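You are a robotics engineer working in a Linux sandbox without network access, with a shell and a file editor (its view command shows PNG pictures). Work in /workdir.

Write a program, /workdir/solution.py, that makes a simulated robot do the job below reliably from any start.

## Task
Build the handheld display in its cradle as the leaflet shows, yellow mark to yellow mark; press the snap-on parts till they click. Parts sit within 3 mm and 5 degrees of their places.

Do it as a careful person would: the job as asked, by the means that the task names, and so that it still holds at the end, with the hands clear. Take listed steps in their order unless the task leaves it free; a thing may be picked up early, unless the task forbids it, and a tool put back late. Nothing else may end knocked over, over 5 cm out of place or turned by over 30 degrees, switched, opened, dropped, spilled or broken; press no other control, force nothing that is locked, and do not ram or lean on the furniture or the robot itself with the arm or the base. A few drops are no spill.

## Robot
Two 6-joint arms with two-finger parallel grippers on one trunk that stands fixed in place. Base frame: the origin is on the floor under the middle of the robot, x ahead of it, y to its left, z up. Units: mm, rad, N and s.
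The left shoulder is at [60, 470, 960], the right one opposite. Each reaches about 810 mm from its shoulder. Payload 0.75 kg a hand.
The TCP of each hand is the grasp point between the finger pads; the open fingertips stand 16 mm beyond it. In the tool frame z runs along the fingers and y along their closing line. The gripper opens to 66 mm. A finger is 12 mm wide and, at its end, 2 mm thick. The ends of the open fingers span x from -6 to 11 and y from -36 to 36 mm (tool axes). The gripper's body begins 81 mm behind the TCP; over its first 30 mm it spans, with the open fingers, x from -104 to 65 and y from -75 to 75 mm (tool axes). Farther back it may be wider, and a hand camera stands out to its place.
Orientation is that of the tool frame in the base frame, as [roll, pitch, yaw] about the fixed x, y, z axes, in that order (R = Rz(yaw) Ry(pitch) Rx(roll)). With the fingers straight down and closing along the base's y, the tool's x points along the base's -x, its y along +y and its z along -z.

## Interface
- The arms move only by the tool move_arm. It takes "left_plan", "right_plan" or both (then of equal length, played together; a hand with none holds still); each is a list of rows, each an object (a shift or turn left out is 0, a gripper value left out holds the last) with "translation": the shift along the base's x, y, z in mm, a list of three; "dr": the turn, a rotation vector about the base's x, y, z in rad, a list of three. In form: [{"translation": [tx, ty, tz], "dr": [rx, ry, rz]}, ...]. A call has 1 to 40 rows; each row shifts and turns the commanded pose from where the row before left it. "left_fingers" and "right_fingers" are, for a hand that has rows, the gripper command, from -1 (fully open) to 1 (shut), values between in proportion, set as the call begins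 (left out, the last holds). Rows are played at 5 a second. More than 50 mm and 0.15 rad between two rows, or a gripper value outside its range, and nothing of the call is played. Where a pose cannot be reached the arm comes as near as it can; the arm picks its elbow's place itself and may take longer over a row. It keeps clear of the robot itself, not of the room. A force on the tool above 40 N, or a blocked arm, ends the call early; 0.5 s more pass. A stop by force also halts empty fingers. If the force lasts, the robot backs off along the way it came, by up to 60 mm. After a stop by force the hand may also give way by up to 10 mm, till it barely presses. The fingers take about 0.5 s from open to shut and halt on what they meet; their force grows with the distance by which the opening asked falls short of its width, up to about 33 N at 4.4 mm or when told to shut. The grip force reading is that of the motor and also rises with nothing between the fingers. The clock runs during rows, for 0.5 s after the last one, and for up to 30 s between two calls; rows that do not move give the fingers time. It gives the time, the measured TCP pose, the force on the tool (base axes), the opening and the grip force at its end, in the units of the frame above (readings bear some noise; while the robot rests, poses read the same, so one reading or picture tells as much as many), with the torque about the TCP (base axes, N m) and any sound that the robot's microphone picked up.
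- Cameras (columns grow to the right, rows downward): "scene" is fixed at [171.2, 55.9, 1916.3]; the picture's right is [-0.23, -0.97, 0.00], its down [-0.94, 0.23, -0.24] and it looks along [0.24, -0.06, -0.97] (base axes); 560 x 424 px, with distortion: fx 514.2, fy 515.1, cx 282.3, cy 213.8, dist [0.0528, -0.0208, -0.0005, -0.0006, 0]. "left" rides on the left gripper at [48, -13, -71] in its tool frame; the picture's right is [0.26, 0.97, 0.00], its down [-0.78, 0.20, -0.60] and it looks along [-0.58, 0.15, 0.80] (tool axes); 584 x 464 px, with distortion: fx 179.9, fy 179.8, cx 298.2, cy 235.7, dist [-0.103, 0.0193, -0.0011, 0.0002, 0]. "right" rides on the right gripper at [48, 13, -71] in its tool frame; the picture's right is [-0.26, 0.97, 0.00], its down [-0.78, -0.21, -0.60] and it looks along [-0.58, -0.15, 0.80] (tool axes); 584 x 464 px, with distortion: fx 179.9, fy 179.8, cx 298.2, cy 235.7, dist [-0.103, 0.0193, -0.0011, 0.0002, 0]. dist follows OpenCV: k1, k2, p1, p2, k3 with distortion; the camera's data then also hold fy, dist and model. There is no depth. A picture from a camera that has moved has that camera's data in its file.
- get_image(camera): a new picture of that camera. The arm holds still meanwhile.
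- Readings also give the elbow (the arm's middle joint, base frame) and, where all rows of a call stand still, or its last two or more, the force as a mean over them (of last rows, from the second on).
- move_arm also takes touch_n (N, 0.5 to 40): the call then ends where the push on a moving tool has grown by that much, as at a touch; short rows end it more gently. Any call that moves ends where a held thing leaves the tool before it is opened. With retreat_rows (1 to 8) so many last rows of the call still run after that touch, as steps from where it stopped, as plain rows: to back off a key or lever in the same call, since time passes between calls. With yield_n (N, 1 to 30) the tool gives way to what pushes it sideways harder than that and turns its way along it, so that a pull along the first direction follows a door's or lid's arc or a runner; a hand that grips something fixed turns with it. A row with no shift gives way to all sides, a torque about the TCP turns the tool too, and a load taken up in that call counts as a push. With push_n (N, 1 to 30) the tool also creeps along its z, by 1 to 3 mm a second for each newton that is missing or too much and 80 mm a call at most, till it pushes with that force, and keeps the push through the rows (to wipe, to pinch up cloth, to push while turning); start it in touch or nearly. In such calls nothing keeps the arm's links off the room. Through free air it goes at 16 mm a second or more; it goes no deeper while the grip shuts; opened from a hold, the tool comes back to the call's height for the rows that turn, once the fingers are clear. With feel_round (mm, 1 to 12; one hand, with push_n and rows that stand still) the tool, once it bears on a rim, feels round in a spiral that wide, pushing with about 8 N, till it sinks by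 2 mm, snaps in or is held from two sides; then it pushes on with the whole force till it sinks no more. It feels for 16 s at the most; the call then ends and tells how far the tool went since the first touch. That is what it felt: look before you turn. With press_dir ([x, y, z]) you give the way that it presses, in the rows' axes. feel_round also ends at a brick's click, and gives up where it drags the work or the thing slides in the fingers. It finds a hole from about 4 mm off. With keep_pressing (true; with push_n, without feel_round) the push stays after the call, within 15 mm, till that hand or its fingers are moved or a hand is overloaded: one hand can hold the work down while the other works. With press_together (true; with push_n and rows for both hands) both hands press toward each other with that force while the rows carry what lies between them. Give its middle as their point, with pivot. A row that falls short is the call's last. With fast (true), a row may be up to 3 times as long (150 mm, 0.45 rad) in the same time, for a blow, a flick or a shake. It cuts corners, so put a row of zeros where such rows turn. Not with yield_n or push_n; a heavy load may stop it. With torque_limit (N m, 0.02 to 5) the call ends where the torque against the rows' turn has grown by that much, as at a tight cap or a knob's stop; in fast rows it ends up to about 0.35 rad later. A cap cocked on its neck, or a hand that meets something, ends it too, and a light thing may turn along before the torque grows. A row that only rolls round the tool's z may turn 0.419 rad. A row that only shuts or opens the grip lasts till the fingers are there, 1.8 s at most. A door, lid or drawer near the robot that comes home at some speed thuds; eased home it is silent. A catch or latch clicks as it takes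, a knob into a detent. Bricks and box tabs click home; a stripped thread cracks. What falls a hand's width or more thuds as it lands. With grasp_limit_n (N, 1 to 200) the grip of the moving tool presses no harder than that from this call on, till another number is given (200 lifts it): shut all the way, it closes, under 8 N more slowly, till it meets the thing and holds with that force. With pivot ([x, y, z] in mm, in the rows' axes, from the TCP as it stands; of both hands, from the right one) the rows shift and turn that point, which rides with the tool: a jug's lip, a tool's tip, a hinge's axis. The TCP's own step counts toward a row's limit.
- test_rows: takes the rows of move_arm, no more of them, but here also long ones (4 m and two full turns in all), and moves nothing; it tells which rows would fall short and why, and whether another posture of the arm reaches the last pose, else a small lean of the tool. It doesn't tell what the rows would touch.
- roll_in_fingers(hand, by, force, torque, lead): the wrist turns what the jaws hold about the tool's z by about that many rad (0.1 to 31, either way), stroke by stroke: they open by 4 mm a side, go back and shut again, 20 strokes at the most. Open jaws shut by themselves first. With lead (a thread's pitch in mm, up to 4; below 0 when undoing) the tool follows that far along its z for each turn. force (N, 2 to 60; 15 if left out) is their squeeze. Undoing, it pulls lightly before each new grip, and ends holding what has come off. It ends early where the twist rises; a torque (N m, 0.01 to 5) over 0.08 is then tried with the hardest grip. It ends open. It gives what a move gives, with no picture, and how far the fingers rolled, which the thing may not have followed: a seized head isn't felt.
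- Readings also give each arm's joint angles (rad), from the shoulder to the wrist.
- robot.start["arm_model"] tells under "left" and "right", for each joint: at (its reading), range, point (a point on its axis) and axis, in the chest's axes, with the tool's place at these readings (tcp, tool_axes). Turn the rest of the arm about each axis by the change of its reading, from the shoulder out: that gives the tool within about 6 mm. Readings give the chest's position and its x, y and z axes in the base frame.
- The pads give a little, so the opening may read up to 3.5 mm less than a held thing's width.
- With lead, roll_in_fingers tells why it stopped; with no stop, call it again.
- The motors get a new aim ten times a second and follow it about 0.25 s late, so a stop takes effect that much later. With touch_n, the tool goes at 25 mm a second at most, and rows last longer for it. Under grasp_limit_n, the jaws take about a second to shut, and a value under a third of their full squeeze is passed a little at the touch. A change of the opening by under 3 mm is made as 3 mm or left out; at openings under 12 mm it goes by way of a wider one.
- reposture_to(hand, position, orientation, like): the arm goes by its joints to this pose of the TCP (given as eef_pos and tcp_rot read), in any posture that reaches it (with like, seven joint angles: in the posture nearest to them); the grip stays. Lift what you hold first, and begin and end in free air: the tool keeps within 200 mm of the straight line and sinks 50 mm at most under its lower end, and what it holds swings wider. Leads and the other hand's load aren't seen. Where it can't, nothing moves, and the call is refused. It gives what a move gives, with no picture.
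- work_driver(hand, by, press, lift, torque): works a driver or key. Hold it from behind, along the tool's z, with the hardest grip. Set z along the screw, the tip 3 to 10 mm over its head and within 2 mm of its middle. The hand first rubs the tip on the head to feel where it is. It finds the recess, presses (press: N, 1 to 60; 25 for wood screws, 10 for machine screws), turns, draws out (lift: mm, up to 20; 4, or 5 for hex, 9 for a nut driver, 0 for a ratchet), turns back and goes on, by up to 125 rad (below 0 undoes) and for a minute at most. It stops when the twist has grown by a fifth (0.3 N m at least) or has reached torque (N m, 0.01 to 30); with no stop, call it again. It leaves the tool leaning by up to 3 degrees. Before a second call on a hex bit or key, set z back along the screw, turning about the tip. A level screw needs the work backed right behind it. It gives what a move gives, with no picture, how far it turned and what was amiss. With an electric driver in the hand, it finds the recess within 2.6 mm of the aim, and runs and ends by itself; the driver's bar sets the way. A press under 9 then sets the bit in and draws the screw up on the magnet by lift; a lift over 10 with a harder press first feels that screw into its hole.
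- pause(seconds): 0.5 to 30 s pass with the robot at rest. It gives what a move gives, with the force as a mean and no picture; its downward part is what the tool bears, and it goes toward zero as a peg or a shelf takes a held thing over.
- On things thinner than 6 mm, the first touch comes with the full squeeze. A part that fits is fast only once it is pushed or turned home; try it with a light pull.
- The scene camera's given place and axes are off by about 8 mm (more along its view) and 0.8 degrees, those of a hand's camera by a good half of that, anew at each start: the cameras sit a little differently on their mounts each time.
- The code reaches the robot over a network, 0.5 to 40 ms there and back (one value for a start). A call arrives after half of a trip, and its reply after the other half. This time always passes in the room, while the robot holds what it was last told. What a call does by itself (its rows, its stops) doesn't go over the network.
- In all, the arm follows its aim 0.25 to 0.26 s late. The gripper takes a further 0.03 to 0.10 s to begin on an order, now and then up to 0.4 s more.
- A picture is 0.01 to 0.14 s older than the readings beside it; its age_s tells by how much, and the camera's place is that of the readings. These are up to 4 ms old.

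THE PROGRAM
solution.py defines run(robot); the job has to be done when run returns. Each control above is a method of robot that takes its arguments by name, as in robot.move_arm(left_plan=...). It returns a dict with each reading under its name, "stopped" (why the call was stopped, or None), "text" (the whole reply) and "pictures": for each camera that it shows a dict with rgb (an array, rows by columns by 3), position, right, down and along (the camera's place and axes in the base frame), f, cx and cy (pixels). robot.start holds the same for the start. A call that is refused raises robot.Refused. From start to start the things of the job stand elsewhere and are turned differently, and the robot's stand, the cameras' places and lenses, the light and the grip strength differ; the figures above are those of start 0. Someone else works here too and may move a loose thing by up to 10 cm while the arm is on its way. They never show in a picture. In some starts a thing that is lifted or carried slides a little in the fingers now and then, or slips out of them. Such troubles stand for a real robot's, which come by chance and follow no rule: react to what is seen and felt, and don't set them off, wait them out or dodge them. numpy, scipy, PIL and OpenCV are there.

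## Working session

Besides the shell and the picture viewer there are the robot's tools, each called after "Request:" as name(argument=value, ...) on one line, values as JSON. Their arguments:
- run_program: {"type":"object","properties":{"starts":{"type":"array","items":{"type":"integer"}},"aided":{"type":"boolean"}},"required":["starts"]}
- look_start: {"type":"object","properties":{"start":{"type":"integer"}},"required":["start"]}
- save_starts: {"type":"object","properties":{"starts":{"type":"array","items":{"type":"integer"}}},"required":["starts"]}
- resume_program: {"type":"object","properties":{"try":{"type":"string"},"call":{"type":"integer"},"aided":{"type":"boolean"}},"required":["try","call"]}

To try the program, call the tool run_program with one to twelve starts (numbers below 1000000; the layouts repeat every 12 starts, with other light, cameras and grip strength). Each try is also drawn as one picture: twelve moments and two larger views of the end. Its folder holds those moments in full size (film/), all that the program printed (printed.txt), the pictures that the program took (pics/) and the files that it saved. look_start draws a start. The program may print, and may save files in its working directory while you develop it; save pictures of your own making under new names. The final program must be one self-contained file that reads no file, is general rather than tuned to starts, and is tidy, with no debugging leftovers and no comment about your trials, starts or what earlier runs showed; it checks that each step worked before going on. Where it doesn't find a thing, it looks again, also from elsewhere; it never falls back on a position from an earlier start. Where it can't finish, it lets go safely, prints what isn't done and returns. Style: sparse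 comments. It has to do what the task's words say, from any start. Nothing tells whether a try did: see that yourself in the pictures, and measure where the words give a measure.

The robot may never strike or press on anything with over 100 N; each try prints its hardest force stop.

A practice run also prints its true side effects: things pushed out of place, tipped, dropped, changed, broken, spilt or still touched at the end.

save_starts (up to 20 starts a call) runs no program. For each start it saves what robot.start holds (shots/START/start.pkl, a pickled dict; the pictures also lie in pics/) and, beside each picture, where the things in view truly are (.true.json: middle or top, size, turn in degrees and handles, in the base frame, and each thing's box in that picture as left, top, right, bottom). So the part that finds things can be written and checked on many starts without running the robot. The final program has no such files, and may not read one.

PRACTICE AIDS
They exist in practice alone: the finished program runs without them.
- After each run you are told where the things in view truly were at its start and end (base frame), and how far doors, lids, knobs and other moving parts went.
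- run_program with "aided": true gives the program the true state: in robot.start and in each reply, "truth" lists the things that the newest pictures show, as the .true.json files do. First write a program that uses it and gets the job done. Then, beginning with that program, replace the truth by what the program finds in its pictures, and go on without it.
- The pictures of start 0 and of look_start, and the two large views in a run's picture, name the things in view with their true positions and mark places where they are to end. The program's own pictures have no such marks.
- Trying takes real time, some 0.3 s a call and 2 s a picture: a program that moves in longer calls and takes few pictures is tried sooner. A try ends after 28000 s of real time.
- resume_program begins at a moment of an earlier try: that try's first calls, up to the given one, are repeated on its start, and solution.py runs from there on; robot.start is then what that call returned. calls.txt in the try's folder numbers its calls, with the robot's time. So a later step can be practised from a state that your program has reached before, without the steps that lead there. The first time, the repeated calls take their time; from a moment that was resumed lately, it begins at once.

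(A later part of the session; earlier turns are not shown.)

```bash
cd /workdir && cat src/f_arm.py src/g_scene.py
```

```text
# ---------------------------------------------------------------- one arm

class Trouble(Exception):
    """A step did not work."""


class Lost(Trouble):
    """A part is not where it should be."""


class Arm:
    """An arm with its calibration. Joint angles `q` are as the motors read; poses are of the true fingers."""
    # joint offsets, shoulder and elbow sag, twists of base and tool, a twist that only holds near by, the camera's mount
    DOUBT = np.r_[[0.04] * 6, 0.01, 0.01, [3] * 3, [0.008] * 3, [2] * 3, [0.008] * 3, [0.35] * 3, [0.002] * 3,
                  5, 5, 8, [0.012] * 3]
    LOCAL, MOUNT = slice(20, 26), slice(26, 32)
    LONGEST = 597
    FRICTION = np.array([2.6, 0, 6, 2.7, 4.5, 2.5]) / 1000
    PLAY = np.array([2.7, 24, 7.4, 2, 3.9, 3.4]) / 1000
    GAIN = np.array([0.62, 0.92, 0.8, 0.68, 0.62, 0.8])
    CREEP = np.array([0.11, 0, 0.08, 0.16, 0.2, 0.09])
    STIFFNESS = np.array([240, 240, 227, 190, 190, 190]) * 1000
    REVERSAL = np.array([0.8, 0.5, 3, 2, 2, 2]) / 1000
    SCATTER = np.array([1.5, 2, 2, 2.5, 3, 3]) / 1000

    def __init__(self, robot, side, belief):
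        self.robot, self.side, self.belief = robot, side, belief
        self.sign = 1 if side == "left" else -1
        model, chest = robot.start["arm_model"][side], np.array(robot.start["chest position"])
        self.real = [i for i, (low, high) in enumerate(model["range"]) if high > low]
        self.zero, self.range, points, axes = (np.array(model[k])[self.real] for k in ("at", "range", "point", "axis"))
        self.points, self.axes = points + chest, axes / norm(axes)[:, None]
        self.tool = pose(model["tcp"] + chest, Rotation.from_matrix(np.transpose(model["tool_axes"])).as_matrix())
        self.mount = inv(self.stated_pose(robot.start)) @ View(robot.start["pictures"][side]).T
        self.errors, self.slot = np.zeros(len(self.DOUBT)), belief.join(self, self.DOUBT)
        self.trail, self.shoulder_play = np.array([0, 5, 7, -1, 0, 0]) / 1000, 0.045
        self.way, self.strain = np.zeros(6), np.zeros(6)
        self.command, self.adrift, self.clicked = None, False, False
        self.read(robot.start)
        self.last_look, self.origin = self.hand(), self.hand()[:3, 3]

    def correct(self, change):
        self.errors += change

    def chain(self, q):
        """The tool pose that the robot reckons with, and its Jacobian."""
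        T, centres, axes = np.eye(4), np.empty((6, 3)), np.empty((6, 3))
        for i, angle in enumerate(q - self.zero):
            centres[i], axes[i] = apply(T, self.points[i]), T[:3, :3] @ self.axes[i]
            R = rotation(self.axes[i] * angle)
            T = T @ pose(self.points[i] - R @ self.points[i], R)
        T = T @ self.tool
        return T, np.c_[np.cross(axes, T[:3, 3] - centres), axes].T

    def hand(self, q=None, errors=None):
        q, e = self.q if q is None else q, self.errors if errors is None else errors
        sag = np.r_[0, e[6] * (np.sin(q[1]) - 0.7), e[7] * (np.sin(q[1] + q[2]) - 1), 0, 0, 0]
        base = pose(self.points[1])
        return base @ twist(e[8:14]) @ inv(base) @ self.chain(q + e[:6] + sag)[0] @ twist(e[14:20]) @ twist(e[20:26])

    def camera(self, errors=None):
        e = self.errors if errors is None else errors
        return self.hand(errors=e) @ self.mount @ twist(e[self.MOUNT])

    def sensitivity(self, frame, in_hand):
        """How each of the arm's errors makes a body at `frame` seem twisted to the camera."""
        T = self.camera()
        steps = np.diag(self.DOUBT) * 1e-3
        J = np.array([untwist(inv(T) @ self.camera(self.errors + d)) / d.sum() for d in steps]).T
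        if in_hand:
            J[:, :self.MOUNT.start] = 0
        return -adjoint(inv(frame) @ T) @ J

    def look(self):
        keep = 0.9 * np.exp(-norm(gap(self.last_look, self.hand()) * LEVER) / 150)
        slot = slice(self.slot.start + self.LOCAL.start, self.slot.start + self.LOCAL.stop)
        self.belief.rewrite(slot, self.belief.rows((slot, keep * np.eye(6))))
        self.belief.loosen(slot, np.sqrt(1 - keep ** 2) * self.DOUBT[self.LOCAL])
        self.errors[self.LOCAL] *= keep
        self.last_look = self.hand()
        view = View(self.call("get_image", camera=self.side)["pictures"][self.side])
        view.T, view.fingers = self.camera(), self.fingers()
        return view

    def joints(self, goal, seed, model=None):
        q = np.array(seed, float)
        for _ in range(40):
            T, J = self.chain(q)
            miss = gap(model(q) if model else T, goal)
            if np.abs(miss * LEVER).max() < 0.005:
                return q
            J = J * LEVER[:, None]
            step = np.linalg.solve(J.T @ J + 25 * np.eye(6), J.T @ (miss * LEVER))
            q += step * min(1, 0.5 / np.abs(step).max())
            q[2] = max(q[2], 0.25)
        return None

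    def solve(self, goal, spare=0):
        """Joint angles well within the arm's limits that put the fingers at `goal`, or None."""
        wrist = apply(goal, (0, 0, -200)) - self.points[1]
        if norm(wrist) > self.LONGEST + 15:
            return None
        waist = -self.sign * np.arctan2(wrist[1], wrist[0])
        roll = wrap(waist + self.sign * np.arctan2(-goal[1, 0], -goal[0, 0]))
        q = self.joints(goal, (waist, 0.5, 1.1, 0, 1.4, roll), self.hand)
        if q is None:
            return None
        q = wrap(q)
        wrist = apply(self.chain(q)[0], (0, 0, -200)) - self.points[1]
        within = (q > self.range[:, 0] + 0.015) & (q < self.range[:, 1] - 0.015)
        return q if within.all() and q[4] > 0.1 and norm(wrist) < self.LONGEST - spare else None

    def at_ease(self, goal, lift):
        """Whether `goal` and the pose over it can be reached with the wrist bent; a straight one spins the forearm."""
        return all(q is not None and q[4] > 0.3 for q in (self.solve(shifted(goal, (0, 0, z))) for z in (0, lift)))

    def call(self, control, **arguments):
        reply = getattr(self.robot, control)(**arguments)
        heard = " ".join(line for line in reply["text"].splitlines() if line.startswith("heard"))
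        if "snap" in heard or "pop" in heard:
            self.clicked = heard.rfind("snap") > heard.rfind("pop")
        return reply

    def stated_pose(self, reply):
        turn = Rotation.from_euler("xyz", reply[self.side + "_tcp_rot"])
        return pose(reply[self.side + "_eef_pos"], turn.as_matrix())

    def read(self, reply):
        """The joint readings are coarse, so the tool's pose refines them."""
        angles = np.array(reply[self.side + "_joint angles"])[self.real]
        T, J = self.chain(angles)
        weight = 1 / np.array([0.05] * 3 + [0.0007] * 3) ** 2
        miss = gap(T, self.stated_pose(reply))
        self.q = angles + np.linalg.solve((J.T * weight) @ J + np.eye(6) / 0.0005 ** 2, (J.T * weight) @ miss)
        self.opening = reply[self.side + "_gripper_width"]
        self.force = np.array(reply[self.side + "_contact_force"])
        self.reply = reply

    def lag(self, q, way):
        """How far the joints rest from their command after turning the given way."""
        lag = self.trail - self.FRICTION * way
        lag[1] += self.shoulder_play * self.load(q) * (1 - way[1]) / 2
        return lag

    @staticmethod
    def load(q):
        return 0.2 + 0.45 * np.sin(q[1] + 0.2) + 0.35 * np.sin(q[1] + q[2])

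    def take_control(self, q):
        """Goes to `q` in free air, after which the robot's commanded pose is known."""
        self.aim, self.command, self.adrift = q, q - self.lag(q, self.way), False
        T, like = self.chain(self.command)[0], np.zeros(7)
        like[self.real] = q
        self.read(self.call("reposture_to", hand=self.side, position=T[:3, 3].tolist(), like=like.tolist(),
                            orientation=Rotation.from_matrix(T[:3, :3]).as_euler("xyz").tolist()))

    def lose_control(self):
        self.aim, self.command, self.adrift = self.q, self.q - self.lag(self.q, self.way), True

    def sense(self, trust):
        """The force reading shows how far the shoulder and the elbow have taken up their play."""
        shoulder, elbow = -self.force @ self.chain(self.q)[1][:3, 1:3] / self.STIFFNESS[1:3]
        surprise = elbow + 0.0025 - self.strain[2]
        self.strain[2] += surprise * np.clip(abs(surprise) / 0.018, trust, 0.8)
        if shoulder < -0.005:
            self.strain[1] = min(self.strain[1], self.PLAY[1] + shoulder)

    def play(self, rows, **options):
        """Returns whether all rows were played."""
        self.origin = self.hand()[:3, 3]
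        self.read(self.call("move_arm", **{self.side + "_plan": rows}, **options))
        if self.reply["stopped"]:
            say("  STOP", self.reply["stopped"][:110])
            self.lose_control()
            if "left the tool" in self.reply["stopped"]:
                raise Lost("the part slipped from the fingers")
        return not self.reply["stopped"]

    def send(self, commands, **options):
        if any(q is None for q in commands):
            raise Trouble("a pose is out of reach")
        rows, T = [], self.chain(self.command)[0]
        for q in commands:
            step, T = gap(T, self.chain(q)[0]), self.chain(q)[0]
            count = int(max(norm(step[:3]) / 49, norm(step[3:]) / 0.148)) + 1
            rows += [{"translation": (step[:3] / count).tolist(), "dr": (step[3:] / count).tolist()}] * count
        if not all(self.play(rows[i:i + 40], **options) for i in range(0, len(rows), 40)):
            return False
        self.command = commands[-1]
        return True

    def follow(self, path):
        """Drives through the joint angles in `path`, with each joint's friction taken up ahead."""
        self.aim = np.r_[self.q[0], self.aim[1:]]
        self.way[0] = 0
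        commands = []
        for q in path:
            way = np.clip(self.way + (q - self.aim) / self.REVERSAL, -1, 1)
            if abs(way[1] - self.way[1]) > 0.5:
                commands.append(self.aim - self.lag(self.aim, way))
            self.aim, self.way = q, way
            commands.append(q - self.lag(q, way))
        if not self.send([*commands, commands[-1]]):
            raise Trouble("the %s arm met something" % self.side)
        if self.adrift:
            self.take_control(self.aim)
        J = self.chain(self.q)[1] / np.array([0.4] * 3 + [0.006] * 3)[:, None]
        miss = 0.6 * np.linalg.solve(J.T @ J + np.diag(self.SCATTER ** -2), J.T @ J @ (self.q - self.aim))
        if self.way[1] < 0.9:
            self.shoulder_play += 0.36 * (self.q - self.aim)[1] * (self.way[1] < -0.9)
            miss *= [0, 0, 0.2, 0.2, 0.2, 0.2]
        self.trail += miss * [0.3, 1, 1, 1, 1, 1]
        self.strain = self.PLAY * self.way
        self.sense(0.42)

    def nudge(self, point, target):
        """One short step down that brings `point` of the hand to `target`, allowing for the joints' play.

        The commanded orientation stays as it is, because any turn scatters the arm by a millimetre.
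        """
        before, command, (T, J) = self.q, self.command, self.chain(self.command)
        miss, per_mm = target - apply(self.hand(), point), np.linalg.inv(J)[:, :3]
        effect = np.array([apply(self.hand(before + d), point) - target + miss for d in 1e-3 * np.eye(6)]) * 1e3
        shift, rng = miss, np.random.default_rng(0)
        for width in (4, 1.2, 0.3):
            trial = np.vstack([shift, shift + width * rng.standard_normal((1500, 3))])
            strain = self.strain + trial @ per_mm.T
            turned = self.GAIN * (strain - np.clip(strain, -self.PLAY, self.PLAY)) + self.CREEP * strain
            risk = np.c_[0.1 * (trial - miss * [0, 0, 1]), 80 * np.maximum(self.PLAY[1] - strain[:, 1], 0),
                         0.5 * np.minimum(np.abs(strain[:, 2]) / self.PLAY[2], 1.15) ** 2]
            shift = trial[norm(np.c_[(turned @ effect - miss) * [1, 1, 0.5], risk]).argmin()]
        self.send([self.joints(shifted(T, shift), command)])
        turned = self.q - before
        limit, slid = self.PLAY + 0.12 * np.abs(turned), np.minimum(np.abs(turned) / 0.0025, 1)
        self.strain = np.clip(self.strain + self.command - command - turned, -limit, limit)
        self.strain += 0.66 * slid * (np.sign(turned) * limit - self.strain)
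        self.sense(0.22)
        self.aim, self.way = self.q, np.where(slid > 0.3, np.sign(turned), self.way)

    def shift(self, d):
        self.send([self.joints(shifted(self.chain(self.command)[0], d), self.command)])
        self.aim = self.q

    def bear(self, force, shifts=np.zeros((3, 3))):
        """The robot itself keeps a downward push through the shifts, which leaves its command unknown."""
        self.play([{"translation": d.tolist()} for d in shifts], push_n=force, press_dir=[0, 0, -1])
        self.lose_control()

    def press(self, point):
        """Leans straight down on `point` of the hand, harder and harder till it clicks, and eases off again."""
        rest, start, down = self.command, apply(self.hand(), point), np.array([0, 0, -1])
        wrench = np.r_[down, np.cross(start - self.hand()[:3, 3], down)]
        per_newton = wrench @ self.chain(self.q)[1] / self.STIFFNESS
        for force in range(4, 54, 4):
            done = self.send([rest + force * per_newton] * 2)
            say("   press", force, apply(self.hand(), point) - start, "F", self.force)
            if self.clicked or not done or norm((apply(self.hand(), point) - start)[:2]) > 4:
                break
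        if done:
            self.send([rest + share * force * per_newton for share in (0.75, 0.5, 0.25, 0, 0)])
        self.aim = self.q

    def move(self, goal, pace=30):
        """Moves the fingers to `goal`, at `pace` mm a row, their height changing evenly."""
        q = self.solve(goal)
        if q is None:
            raise Trouble("a pose is out of reach")
        if norm(gap(self.hand(self.aim), self.hand())[:3]) > 4:
            self.aim = self.q
        start = self.hand(self.aim)
        count = int(1.4 * max(norm(gap(start, goal)[:3]) / pace, np.abs(q - self.aim).max() / 0.1)) + 1
        path = []
        for s in (1 - np.cos(np.arange(1, count + 1) * np.pi / count)) / 2:
            between = self.aim + s * (q - self.aim)
            if count > 3:
                rise = start[2, 3] + s * (goal[2, 3] - start[2, 3]) - self.hand(between)[2, 3]
                bend = np.array([0, 1, 0, 0, -1, 0])
                between = between + bend * rise / (self.chain(between)[1][2] @ bend)
            path.append(between)
        self.follow(path)

    def fingers(self):
        T = self.hand()
        return [(shape, T @ pose((0, side * self.opening / 2, 0))) for side, shape in zip(SIDES, FINGERS)]

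    def set_opening(self, opening, rows=3, **options):
        options[self.side + "_fingers"] = float(np.clip(1 - opening / 33, -1, 1))
        self.send([self.command] * rows, **options)


# ---------------------------------------------------------------- the things and how they are seen

class Thing:
    """A body whose pose `T` is given in the base frame, or in the tool frame while a hand holds it."""

    def __init__(self, belief, kind, T):
        self.become(kind)
        self.T, self.holder, self.held_as, self.parent, self.home = T, None, None, None, None
        self.tries, self.phantoms = 0, []
        self.slot = belief.join(self, [2, 2, 0.4, 0.003, 0.003, 0.03 if self.period else 1e-4])

    def become(self, kind):
        self.kind, self.shape = kind, SHAPES[kind]
        self.ground, self.period = WAITING[kind][1:]

    def correct(self, change):
        self.T = self.T @ twist(change)

    def pose(self):
        return self.holder.hand() @ self.T if self.holder else self.T

    def rests_on(self, other):
        return self is other or self.parent is not None and self.parent.rests_on(other)


class Scene:
    def __init__(self, robot):
        self.belief, self.things, self.fixtures = Belief(), [], []
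        self.arms = [Arm(robot, side, self.belief) for side in ("left", "right")]

    def add(self, kind, T):
        self.things.append(Thing(self.belief, kind, T))
        return self.things[-1]

    def bodies(self, without=None):
        return [(t.shape, t.pose()) for t in self.things if t is not without] + self.fixtures

    def loosen(self, thing, sigmas):
        """The thing may have shifted, and with it all that rests on it."""
        G = self.belief.rows(*((t.slot, adjoint(inv(t.pose()) @ thing.pose()).T)
                               for t in self.things if t.rests_on(thing))).T * sigmas
        self.belief.P += G @ G.T

    def reset(self, thing, T, sigmas, parent=None, holder=None):
        """Gives the thing a new pose, known to `sigmas` relative to its parent."""
        thing.T, thing.parent, thing.holder = T, parent, holder
        tie = (parent.slot, adjoint(inv(T) @ parent.T)) if parent else (thing.slot, np.zeros((6, 6)))
        self.belief.rewrite(thing.slot, self.belief.rows(tie))
        self.belief.loosen(thing.slot, sigmas)

    @staticmethod
    def evidence(fit, view, softness=1):
        """The twist that a fit reports, and its covariance with what the models leave out."""
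        doubt = np.linalg.inv(fit.info + np.diag([1 / 60 ** 2] * 3 + [1.0] * 3))
        sight = apply(inv(fit.frame), view.T[:3, 3])
        blur = 0.25 * softness / (norm(fit.edges.uv.std(0)) + 1)
        floor = np.diag(np.square([0.1 + 0.0008 * norm(sight)] * 3 + [0.003 + 0.6 * blur] * 2 + [0.002]))
        floor[:3, :3] += np.outer(sight, sight) * (0.001 + blur) ** 2
        return doubt @ fit.pull, doubt + floor

    def measure(self, arm, view, thing, slack=np.zeros(6), least=0.4):
        """Refines the belief with the thing's edges in `view`. If they disagree, it has moved by up to `slack`."""
        frame, view.T = thing.pose(), arm.camera()
        H = self.belief.rows((thing.slot, np.eye(6)), (arm.slot, arm.sensitivity(frame, thing.holder is arm)))
        known = H @ self.belief.P @ H.T
        others = [*self.bodies(thing), *arm.fingers(), *((s, frame @ T) for s, T in thing.ground)]
        shape = shaded(view, SHAPES.get("held " + thing.kind, thing.shape), frame, others) if thing.holder else thing.shape
        fit = Fit(view, [(shape, frame)], frame, known + np.diag(np.square(slack) + FUZZ ** 2), others)
        thing.fit = fit
        if fit.count < 8 or fit.score < least:
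            return False
        miss, noise = self.evidence(fit, view, 2.5 if thing.holder and not thing.period else 1)
        thing.surprise = miss @ np.linalg.solve(known + noise, miss)
        if miss @ np.linalg.solve(known + noise + np.diag(np.square(slack) + FUZZ ** 2), miss) > 22:
            return False
        if thing.surprise > 16:
            self.loosen(thing, slack)
        self.belief.update(H, miss, noise)
        return True

    def fit_fingers(self, arm, view):
        """Finds the camera's place on the gripper from the fingers in its picture."""
        hand, fingers = arm.hand(), arm.fingers()
        H = self.belief.rows((arm.slot, arm.sensitivity(hand, True)))
        known, view.T = H @ self.belief.P @ H.T, arm.camera()
        seeds = [np.zeros(6)]
        if np.trace(known) > 9:
            seeds += [side * np.r_[d, 0, 0, 0] for d in root(known[:3, :3]).T * 1.3 for side in SIDES]
        fits = [Fit(view, [(s, hand @ twist(d) @ inv(hand) @ T) for s, T in fingers], hand @ twist(d),
                    known + np.diag(FUZZ ** 2), self.bodies()) for d in seeds]
        fit, seed = max(zip(fits, seeds), key=lambda pair: pair[0].score)
        arm.fit = fit
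        if fit.score > 0.4:
            miss, noise = self.evidence(fit, view)
            self.belief.update(H, miss + seed, noise)
        return fit.score > 0.4

    def assess(self, arm, view, kind, first, lie, ground, scenery=()):
        """Fits a part of this kind near `first`, each way round. Yields marks for how surely it is there, and poses."""
        shape, period = SHAPES[kind], WAITING[kind][2]
        S = arm.sensitivity(first, False)
        doubt = S @ self.belief.P[arm.slot, arm.slot] @ S.T + np.diag(np.square([50, 50, *lie, 1]))
        near = np.array([3, 3, np.inf, np.inf, np.inf, max(0.06, 1.7 / norm(shape.high[:2])) if period else 1e-3])
        doubt = np.linalg.inv(np.linalg.inv(doubt) + np.diag(near ** -2))
        for T in (first, first @ flat(0, 0, 0, np.pi))[:2 if period > np.pi else 1]:
            others = [*view.fingers, *scenery, *((s, T @ U) for s, U in ground)]
            fit = Fit(view, [(shape, T)], T, doubt, others)
            if fit.score > 0.3:
                others = [*view.fingers, *scenery, *((s, fit.frame @ U) for s, U in ground)]
                whole = view.shows(view.project(apply(fit.frame, shape.corners))).mean()
                yield fit.score * likeness(view, shape, fit.frame, others) * whole * fit.count / (fit.count + 4), fit.frame

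    def candidates(self, arm, view, kind):
        """Places where `view` shows a part of this kind as it waits for its turn, each with its mark."""
        (foot, ground, period), shape = WAITING[kind], SHAPES[kind]
        return [(mark, flat(*T[:2, 3], foot, yaw_of(T)), view)
                for first in sightings(view, shape, foot, ground, period, 9 if norm(shape.high[:2]) < 18 else 4)
                for mark, T in self.assess(arm, view, kind, first, (1, 0.005, 0.005), ground)]


FUZZ = np.array([0.3, 0.3, 0.5, 0.005, 0.005, 0.004])
```

```bash
cd /workdir && sed -n 1,400p src/h_job.py
```

```text
# ---------------------------------------------------------------- the job

# base, seat: the part it is put on, and where.  grip: how far behind the part's middle and how high the fingers end.
# mouth, leave, short: heights over the seat where it may first touch, where it is let go, and what it may lack of that.
# spread: the opening on letting go.  tilt: how much lower one end and one side go in.
# press: for a snap-on part, the opening of the fingers that press it and the height of the face they press on.
Step = namedtuple("Step", "kind base seat width grip squeeze mouth leave short spread tilt press", defaults=(None, None))
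STEPS = [
    Step("shell", "cradle", (0, 0, 10), 57.7, (0, 5), 25, 10.5, 0, 2.5, 66),
    Step("speaker", "shell", (30.2, 0, 3.9), 27.7, (1, 5), 20, 3, 0, 1.8, 35, (3.5, 3.5)),
    Step("battery", "shell", (-20, 0, 3.7), 33.5, (2, 3), 20, 3, 1, 1.3, 39, press=(0, 9.8)),
    *(Step("spacer", "shell", (*post, 3.8), 12, (1, 7.5), 20, 20.2, 7, 8, 20) for post in POSTS),
    Step("board", "shell", (0, 0, 16.8), 46, (0, -2), 20, 7.2, 1, 2.5, 56),
    Step("frame", "board", (-20, 0, 1.6), 46, (22, 4.5), 16, 4.8, 1.4, 2, 58, press=(0, 5.8)),
    Step("light guide", "frame", (0, 0, 5.8), 40, (1, -2.5), 7, 6.2, 0, 3, 58, (3.5, 3.5)),
    Step("diffuser", "frame", (0, 0, 8.8), 40, (5, -4.8), 5, 3.2, 0, 2, 58, (9.5, 3.2)),
    Step("screen", "frame", (0, 0, 9.8), 40, (5, -4), 6, 2.2, 0, 1.5, 58, (8.5, 3)),
    Step("bezel", "frame", (0, 0, 8), 50.4, (1, -1.5), 12, 4, 1, 2, 60, press=(41, 5)),
    Step("cover", "shell", (0, 0, 13.5), 58, (0, 8), 25, 12, 0.5, 3, 66, press=(44, 22)),
    *(Step(kind, "board", (27, y, 20), 12.8, (1, 5), 20, 4.6, 0.7, 2, 19, press=(0, 12))
      for kind, y in (("red cap", 16), ("yellow cap", 0), ("green cap", -16))),
    Step("knob", "board", (54, 0, 20), 21.5, (1, 7), 20, 8.8, 0.7, 4, 28, press=(0, 16))]

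TIP = np.array([-2.3, 0, 16.5])
BODY = [(x, y, z) for y in range(-75, 76, 15) for x, z in ((-106, -79), (-106, -111), (69, -79), (69, -54))]
CARRY = 836
MARKS = ("cradle", "shell", "board", "frame", "cover")
SWEEP = 99
SURE = 0.47
Sighting = namedtuple("Sighting", "mark T kind ground view")
# In its pocket a pale sheet shows no edges; it is there if it leaves less than this share of the colours unexplained.
FAINT = {"light guide": 1.12, "diffuser": 0.88}
# places of a hand: x, y on its own side, z, heading inwards and lean in degrees
PARK = (380, 520, 930, 90, 0)
SURVEY = [(480, 110, 885, 90, 8), (480, 240, 885, 90, 0), (480, 360, 885, 90, 0), (480, 480, 885, 90, 0)]
FARTHER = [(600, 420, 900, 30, 20), (580, 220, 900, 30, 25), (330, 60, 900, 90, 0), (300, 330, 900, 90, 0)]
ROUND_CRADLE = [(490, 40, 850, 90, 20), (470, 60, 840, 135, 20), (450, 30, 840, 60, 30), (430, 40, 850, 20, 25),
                (500, 0, 835, 90, 28)]


def station(arm, place):
    x, y, z, heading, lean = place
    return pose((x, arm.sign * y, z), leaning(-arm.sign * heading * DEG, lean * DEG))


def raised(T, height):
    return shifted(T, (0, 0, height))


def bearing(arm, point):
    return np.arctan2(*(point[:2] - arm.points[1, :2])[::-1])


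def grip_pose(step, heading, lean, skew=0):
    """The hand's pose in the frame of the part that it grips."""
    back, height = step.grip
    over = flat(0, 0, height - abs(skew) * step.width / 2, heading)
    return over @ pose((-back, 0, 0), rotation((skew, 0, 0)) @ leaning(0, lean)) @ pose(-TIP)


def apart(T, others):
    return all(norm(gap(T, U)[:2]) > 9 for U in others)


def wide(step):
    return min(step.width + 14, 66)


def spread(thing, sideways, upward, tilt, turn):
    return np.array([sideways, sideways, upward, tilt, tilt, turn if thing.period else 1e-4])


class Job(Scene):
    def __init__(self, robot):
        super().__init__(robot)
        self.built, self.chance = {}, np.random.default_rng(0)

    # ---- finding things

    def calibrate(self, arm):
        """Learns the arm's errors from the cradle as seen from several sides."""
        seen = 0
        for place in ROUND_CRADLE * 2:
            arm.move(station(arm, place))
            view = arm.look()
            if not seen:
                self.fit_fingers(arm, view)
                view.T = arm.camera()
                mark, T, _ = max(self.candidates(arm, view, "cradle"), key=lambda one: one[0], default=(0, 0, 0))
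                say("cradle mark", mark)
                if mark < 0.08:
                    continue
                if "cradle" not in self.built:
                    self.built["cradle"] = self.add("cradle", T)
                    self.loosen(self.built["cradle"], np.array([30, 30, 0, 0, 0, 0.1]))
                cradle, level = self.built["cradle"], [0, 1, 5]
                H = self.belief.rows((cradle.slot, np.eye(6)), (arm.slot, arm.sensitivity(cradle.T, False)))
                self.belief.update(H[level], untwist(inv(cradle.T) @ T)[level], np.diag([5, 5, 0.05]) ** 2)
            seen += self.measure(arm, view, cradle)
            if seen < 3:
                self.belief.loosen(arm.slot, np.r_[0.15 * arm.DOUBT[:20], np.zeros(12)])
            if seen == len(ROUND_CRADLE):
                break
        if seen < 3:
            raise Trouble("the cradle is not to be seen")

    def survey(self, arm):
        found = []
        for place in SURVEY:
            arm.move(station(arm, place))
            view = arm.look()
            self.fit_fingers(arm, view)
            self.measure(arm, view, self.built["cradle"])
            view.T = arm.camera()
            for kind in sorted({step.kind for step in STEPS}):
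                found += [(*one, kind) for one in self.candidates(arm, view, kind)]
        return found

    @staticmethod
    def clearance(point, things):
        return min((norm(np.maximum(np.abs(apply(inv(t.T), point)[:2]) - t.shape.high[:2], 0)) for t in things),
                   default=np.inf)

    def vacant(self, kind, T, things):
        """Whether a part of this kind could lie at `T` without sharing its place with one of `things`."""
        return abs(T[1, 3]) < 620 and self.clearance(T[:3, 3], things) > 0.7 * min(SHAPES[kind].high[:2])

    def assign(self, found):
        """Takes the surest sightings first; no two things share a place."""
        wanted, blueness = [step.kind for step in STEPS], {}
        for mark, T, view, kind in sorted(found, key=lambda one: -one[0]):
            if mark > 0.15 and kind in wanted and self.vacant(kind, T, self.things):
                wanted.remove(kind)
                thing = self.add(kind, T)
                self.loosen(thing, spread(thing, 3, 0, 0, 0.02))
                self.fixtures += [(shape, T) for shape, _ in thing.ground[1:]]
                say(kind, T[:3, 3], round(yaw_of(T) / DEG), round(mark, 2))
                if kind in ("diffuser", "light guide"):
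                    seen, _, on, _ = colours(view, thing.shape, T, view.fingers)
                    blueness[thing] = np.median(tint(seen[on]) @ (-1, 0, 1))
        if len(blueness) == 2:
            for thing, kind in zip(sorted(blueness, key=blueness.get), ("diffuser", "light guide")):
                thing.become(kind)

    def place_holders(self):
        for plate, places in HOLDERS:
            pairs = [(complex(*places[t.kind]), complex(*t.T[:2, 3])) for t in self.things if t.kind in places]
            if len(pairs) > 1:
                model, seen = np.transpose(pairs)
                yaw = np.angle(np.vdot(model - model.mean(), seen - seen.mean()))
                middle = seen.mean() - model.mean() * np.exp(1j * yaw)
                self.fixtures.append((plate, flat(middle.real, middle.imag, BENCH_Z, yaw)))

    def surface(self, points, without=None):
        """The height of whatever is known to lie under each point."""
        eye = np.r_[np.mean(points, 0)[:2], 20000]
        rays = (points - eye) / norm(points - eye)[:, None]
        return eye[2] + cast(self.bodies(without), eye, rays)[0] * rays[:, 2]

    def lookout(self, point, back, heights=(105,)):
        """An arm and a pose from which its camera sees `point` from above, or from `back` mm behind."""
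        for height, arm, lean in product(heights, sorted(self.arms, key=lambda arm: -arm.sign * point[1]), (30, 15, 0)):
            heading = bearing(arm, point) - arm.sign * 25 * DEG
            T = flat(*point[:2], point[2] + height, heading) @ pose((-back, 0, 0), leaning(0, lean * DEG))
            if arm.at_ease(T, 40) and self.headroom(T, 66, None) > 12:
                return [(arm, T)]
        return []

    def strays(self, arm, view, step, thing, kind):
        """Sightings of a thing that may lie on anything: marks, poses, and what else is under it."""
        shape, eye, scenery, tried = SHAPES[kind], view.T[:3, 3], self.bodies(thing), []
        large, rim = shape.high[0] > 20, [(*point, 0) for point in rect(*1.2 * shape.high[:2])]
        work = self.built[[name for name in MARKS if name in self.built][-1]].shape.solids[0]
        for foot, colour in ((BENCH_Z, BENCH), (BENCH_Z + 5.5, FOAM), (BENCH_Z + 8.5, WHITE), (self.seat(step)[2, 3], work.colour)):
            for T in sightings(view, shape, foot, floor(colour), WAITING[kind][2], 3 if large else 5):
                sight = apply(T, (0, 0, shape.face)) - eye
                for _ in range(2):
                    under = self.surface(apply(T, rim), thing)
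                    ground = floor(FOAM) if colour is FOAM and under.max() < foot else []
                    rest = foot if ground else under.mean() if large else np.sort(under)[1]
                    T = shifted(T, sight * (rest - T[2, 3]) / sight[2])
                if all(norm(gap(T, U) * LEVER ** 0.5) > 2 for U in tried):
                    tried.append(T)
                    askew = 0.12 if large else 0.03
                    for mark, U in self.assess(arm, view, kind, T, (3, askew, askew), ground, scenery):
                        yield mark, U if large else flat(*U[:2, 3], T[2, 3], yaw_of(U)), ground

    def explains(self, view, thing, kind, T, ground):
        """How much of the picture's mismatch is left if the thing is taken to lie at `T`."""
        others = [*self.bodies(thing), *view.fingers, *((s, T @ U) for s, U in ground)]
        there, gone = mismatch(view, apply(T, SHAPES[kind].corners), [[(SHAPES[kind], T), *others], others])
        return there / gone

    def sight(self, arm, goal, step, thing):
        """Sightings of the thing from `goal`, on whatever and whichever way up it lies; the surest come first."""
        self.approach(arm, goal)
        return self.recognise(arm, arm.look(), step, thing)

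    def recognise(self, arm, view, step, thing):
        twins = [t for t in self.things if t is not thing and t.kind == step.kind]
        ground = WAITING[step.kind][1]
        found = [(mark, T, step.kind, ground) for mark, T, _ in self.candidates(arm, view, step.kind)]
        for kind in sorted({step.kind, "tipped " + step.kind, "flipped " + step.kind} & SHAPES.keys()):
            found += [(mark, T, kind, ground) for mark, T, ground in self.strays(arm, view, step, thing, kind)]
        found = [Sighting(mark, T, kind, ground, view) for mark, T, kind, ground in found
                 if mark > 0.15 and self.vacant(kind, T, twins) and self.surface(T[None, :3, 3], thing)[0] < T[2, 3] + 6
                 and self.explains(view, thing, kind, T, ground) < 1.08]
        seat = self.seat(step)
        if view.shows(view.project(seat[:3, 3]), 120) and self.explains(view, thing, step.kind, seat, []) < FAINT.get(step.kind, 1.1):
            fits = self.assess(arm, view, step.kind, raised(seat, step.leave), (3, 0.02, 0.02), [], self.bodies(thing))
            found += [Sighting(mark, T, step.kind, [], view) for mark, T in (*fits, (0.28 * (step.kind in FAINT), seat))]
        say("  sight", [(round(float(m), 2), T[:3, 3].round().tolist(), k) for m, T, k, *_ in sorted(found, key=lambda f: -f[0])[:3]])
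        return sorted(found, key=lambda one: -one.mark)

    def tell_apart(self, view, thing, kinds):
        """Settles which of `kinds` the thing is, and which way round, by its colours."""
        ways = list(product(kinds, [thing.T, thing.T @ flat(0, 0, 0, np.pi)][:1 + bool(thing.period)]))
        misses = mismatch(view, apply(thing.T, thing.shape.corners),
                          [[(SHAPES[kind], T), *self.bodies(thing), *view.fingers] for kind, T in ways], inside=True)
        say("  tell apart", [(k, round(yaw_of(T) / DEG)) for k, T in ways], misses)
        kind, thing.T = ways[(misses * [1.03 if kind in FLIPPED else 1 for kind, _ in ways]).argmin()]
        thing.become(kind)

    def closer_looks(self, step, thing, spots):
        """Looks from each spot, and then closely at whatever might be the thing. Yields the surest sighting so far."""
        checked, best = [], None
        for arm, goal in spots:
            for hint in self.sight(arm, goal, step, thing)[:4]:
                if hint.mark > 0.18 and apart(hint.T, checked) and (best is None or best.mark < SURE):
                    checked.append(hint.T)
                    for arm, goal in self.lookout(hint.T[:3, 3], 20, (50, 70, 105)):
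                        for one in self.sight(arm, goal, step, thing):
                            if one.mark > (best.mark if best else 0.27) and (one.mark > SURE or apart(one.T, thing.phantoms)):
                                best = one
            yield best

    def find(self, step, thing):
        """Looks for a thing that is not where it was: first near by, then all over the bench."""
        last = np.r_[thing.pose()[:2, 3], BENCH_Z]
        if thing.holder:
            back = (thing.holder.origin - thing.holder.hand()[:3, 3])[:2]
            last[:2] += back * 50 / max(norm(back), 100)
        self.reset(thing, flat(*last[:2], 0), np.zeros(6))
        arms = sorted(self.arms, key=lambda arm: -arm.sign * last[1])
        far = [(arm, station(arm, place)) for arm in arms for place in SURVEY + FARTHER]
        spots = [*self.lookout(last, 45), *self.lookout(last, -45), *(spot for spot in far if spot[0].at_ease(spot[1], 0))]
        for count, best in enumerate(self.closer_looks(step, thing, spots[:SWEEP]), 1):
            if best and (best.mark > SURE or count >= 3):
                return self.adopt(step, thing, best)
        thing.tries += 2
        raise Lost("the %s is nowhere to be seen" % step.kind)

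    def adopt(self, step, thing, sighting):
        mark, T, kind, ground, view = sighting
        say("  adopt", kind, round(mark, 2), T[:3, 3], round(yaw_of(T) / DEG), round(tilt_of(T) / DEG))
        if mark < SURE:
            thing.phantoms.append(T)
        thing.become(kind)
        self.reset(thing, T, spread(thing, 2, 0.4, 0.003, 1 / thing.shape.high[0]))
        if "flipped " + step.kind in FLIPPED and kind not in TIPPED:
            self.tell_apart(view, thing, (step.kind, "flipped " + step.kind))
        thing.ground = ground
        if len(ground) < 2:
            self.loosen(thing, spread(thing, 1, 3, 0.08 * (thing.shape.high[0] > 20), 0))
        for arm, goal in self.lookout(T[:3, 3], 20, (50, 70, 105)):
            self.approach(arm, goal)
            self.inspect(arm, thing)

    # ---- planning

    def headroom(self, hand, opening, without):
        """The least height of the fingers and the gripper's body over what lies under or close beside them."""
        pts = np.vstack([BODY, *(f.pts[f.pts[:, 2] > -25] + (0, side * opening / 2, 0) for side, f in zip(SIDES, FINGERS))])
        pts = (apply(hand, pts)[:, None] + np.array([(*p, 0) for p in rect(3, 3)])).reshape(-1, 3)
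        return (pts[:, 2] - self.surface(pts, without)).min()

    def cramp(self, hand, opening, thing):
        """A cost for the hand's nearness to other things; fingertips may brush the bench."""
        hand = raised(hand, max(0, BENCH_Z + 3 - apply(hand, TIP)[2]))
        return 2 * np.clip(3 - self.headroom(hand, opening, thing), 0, 6)

    def ease(self, arm, hand, opening, thing):
        """What it costs to work with the hand at this pose, and the roll of the wrist; None if it is out of reach."""
        inwards = -arm.sign * wrap(np.arctan2(hand[0, 1], -hand[1, 1]) - bearing(arm, hand[:3, 3])) / DEG
        q = arm.solve(hand, 5) if -100 < inwards < 120 else None
        over = None if q is None else arm.solve(raised(hand, 60), 5)
        if over is not None:
            awkward = 0.7 * (inwards < 8) + 2 * (arm.sign * hand[1, 3] < -60) + 25 * max(0.3 - min(q[4], over[4]), 0)
            return abs(inwards - 30) / 40 + awkward + self.cramp(hand, opening, thing), q[5]

    def plan(self, step, thing):
        """The arm, the lean, the skew, and the headings in the part's frame for taking it and for setting it down."""
        def ways(T, opening):
            tried = {heading: self.ease(arm, T @ grip_pose(step, heading, lean, skew), opening, thing)
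                     for heading in np.arange(0, 360, 180 if thing.period else 15) * DEG}
            return {heading: way for heading, way in tried.items() if way}

        options = []
        # At a lean of 30 degrees the camera looks straight down on the fingertips. A skew reaches a little farther.
        slants = [(abs(lean - 31) / 4 + abs(skew), lean * DEG, skew * DEG)
                  for lean in range(9, 43, 3) for skew in (0, -3, 3, -6, 6, -9, 9)[:7 if thing.period else 1]]
        for (cost, lean, skew), arm in product(sorted(slants), self.arms):
            if any(option[0] < cost + 1 for option in options) or arm.sign * thing.T[1, 3] < -150:
                continue
            takes = ways(thing.T, wide(step))
            puts = ways(self.entry(arm, step)[0], step.spread) if takes else {}
            options += [(takes[a][0] + puts[b][0] + cost + 0.3 * abs(takes[a][1] - puts[b][1]), arm, lean, skew, a, b)
                        for a, b in product(takes, puts) if a == b or thing.period <= np.pi]
        return min(options, key=lambda option: option[0])[1:] if options else None

    def seat(self, step):
        return self.built[step.base].T @ pose(step.seat)

    def entry(self, arm, step):
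        """The pose in which the part is set down, its lowest point, and the way in which it then slides.

        Some parts have too little room to go in flat. They go in with the far corner low and slide away from the
        shoulder, as the arm does anyhow when it bears down, till that corner meets the pocket's.
        """
        seat, size = raised(self.seat(step), step.leave), SHAPES[step.kind].high
        way = np.array([np.cos(bearing(arm, seat[:3, 3])), np.sin(bearing(arm, seat[:3, 3])), 0])
        if not step.tilt:
            return seat, np.zeros(3), way
        x, y = np.sign(way @ seat[:3, :2]) if WAITING[step.kind][2] else way @ seat[:3, :2]
        turn = rotation(np.array([-y * step.tilt[1] / size[1], x * step.tilt[0] / size[0], 0]) / 2)
        corner = size * (x, y, 0)
        return seat @ pose(corner - (1.8 * x, 1.8 * y, 0), turn) @ pose(-corner), corner, way

    def free_spot(self, thing):
        """A place on the bench before the cradle, as far as may be from other things."""
        spots = [apply(self.built["cradle"].T, (x, -120, 0)) for x in (0, -30, 30)]
        others = [t for t in self.things if t is not thing]
        return max(spots, key=lambda spot: min(self.clearance(spot, others), 40))

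    # ---- moving and looking

    def travel(self, arm, goal):
        """Up, across, and down on to `goal`."""
        start = arm.hand()
        far = norm(gap(start, goal)[:2]) > 25
        level = max(CARRY if far else 0, goal[2, 3] + 10)
        if start[2, 3] < level - 4:
            self.rise(arm, level)
        if far:
            over = raised(goal, level - goal[2, 3])
            arm.move(over if arm.solve(over) is not None else goal)
        arm.move(goal, pace=8)

    @staticmethod
    def rise(arm, level=CARRY):
        lack = level - arm.hand()[2, 3]
        goals = (raised(arm.hand(), lack) @ twist(np.r_[0, 0, 0, 0, turn * DEG, 0]) for turn in (0, 8, -8, 20, -20, 40, -40))
        if lack > 4:
            arm.move(next((goal for goal in goals if arm.solve(goal) is not None), arm.hand()), pace=10)

    def approach(self, arm, goal):
        """Goes to `goal` with the fingers out of the camera's way."""
        self.make_way(arm)
        if norm(gap(arm.hand(), goal)[:3]) > 8:
            self.rise(arm)
            arm.set_opening(66)
            self.travel(arm, goal)

    def make_way(self, arm):
        for other in self.arms:
            if other is not arm and abs(other.hand()[1, 3]) < 500:
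                self.park(other)

    def park(self, arm):
        self.rise(arm)
        arm.move(station(arm, PARK))

    def inspect(self, arm, thing=None, least=0.4, loose=True):
        """Takes a picture, and measures in it the work in the cradle and the thing. Returns whether that was seen."""
        view = arm.look()
        marks = [self.built[kind] for kind in MARKS if kind in self.built]
        near = norm(gap(arm.hand(), marks[0].T)[:2]) < 150
        for mark in marks if near else ():
            if mark is not thing:
                self.measure(arm, view, mark, self.slack(mark), 0.35)
        return thing is not None and self.measure(arm, view, thing, loose * self.slack(thing), least)

    @staticmethod
    def slack(thing):
        if thing.holder:
            return np.array([2.5, 0.1, 2.5, 0.02, 0.08, 0.02 * bool(thing.period)])
        return spread(thing, 1, 0.1, 0, 0.02) * (0 if thing.kind == "cradle" else 0.5 if thing.parent else 4)

    def jostle(self):
        """Whatever lies loose in the cradle may have slid within its guides."""
        for kind, play in (("shell", 0.4), ("board", 0.25), ("frame", 0.05)):
            if kind in self.built:
                self.loosen(self.built[kind], play * np.array([1, 0.8, 0, 0, 0, 0.5 / self.built[kind].shape.high[0]]))

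    @staticmethod
    def lower(arm, point, target, mouth=0, leeway=1.0):
        """Comes down in short steps till `point` of the hand is at `target`; lines up before it passes `mouth`.

        Returns the height that is left if something is in the way, and infinity if it could not line up.
        """
```

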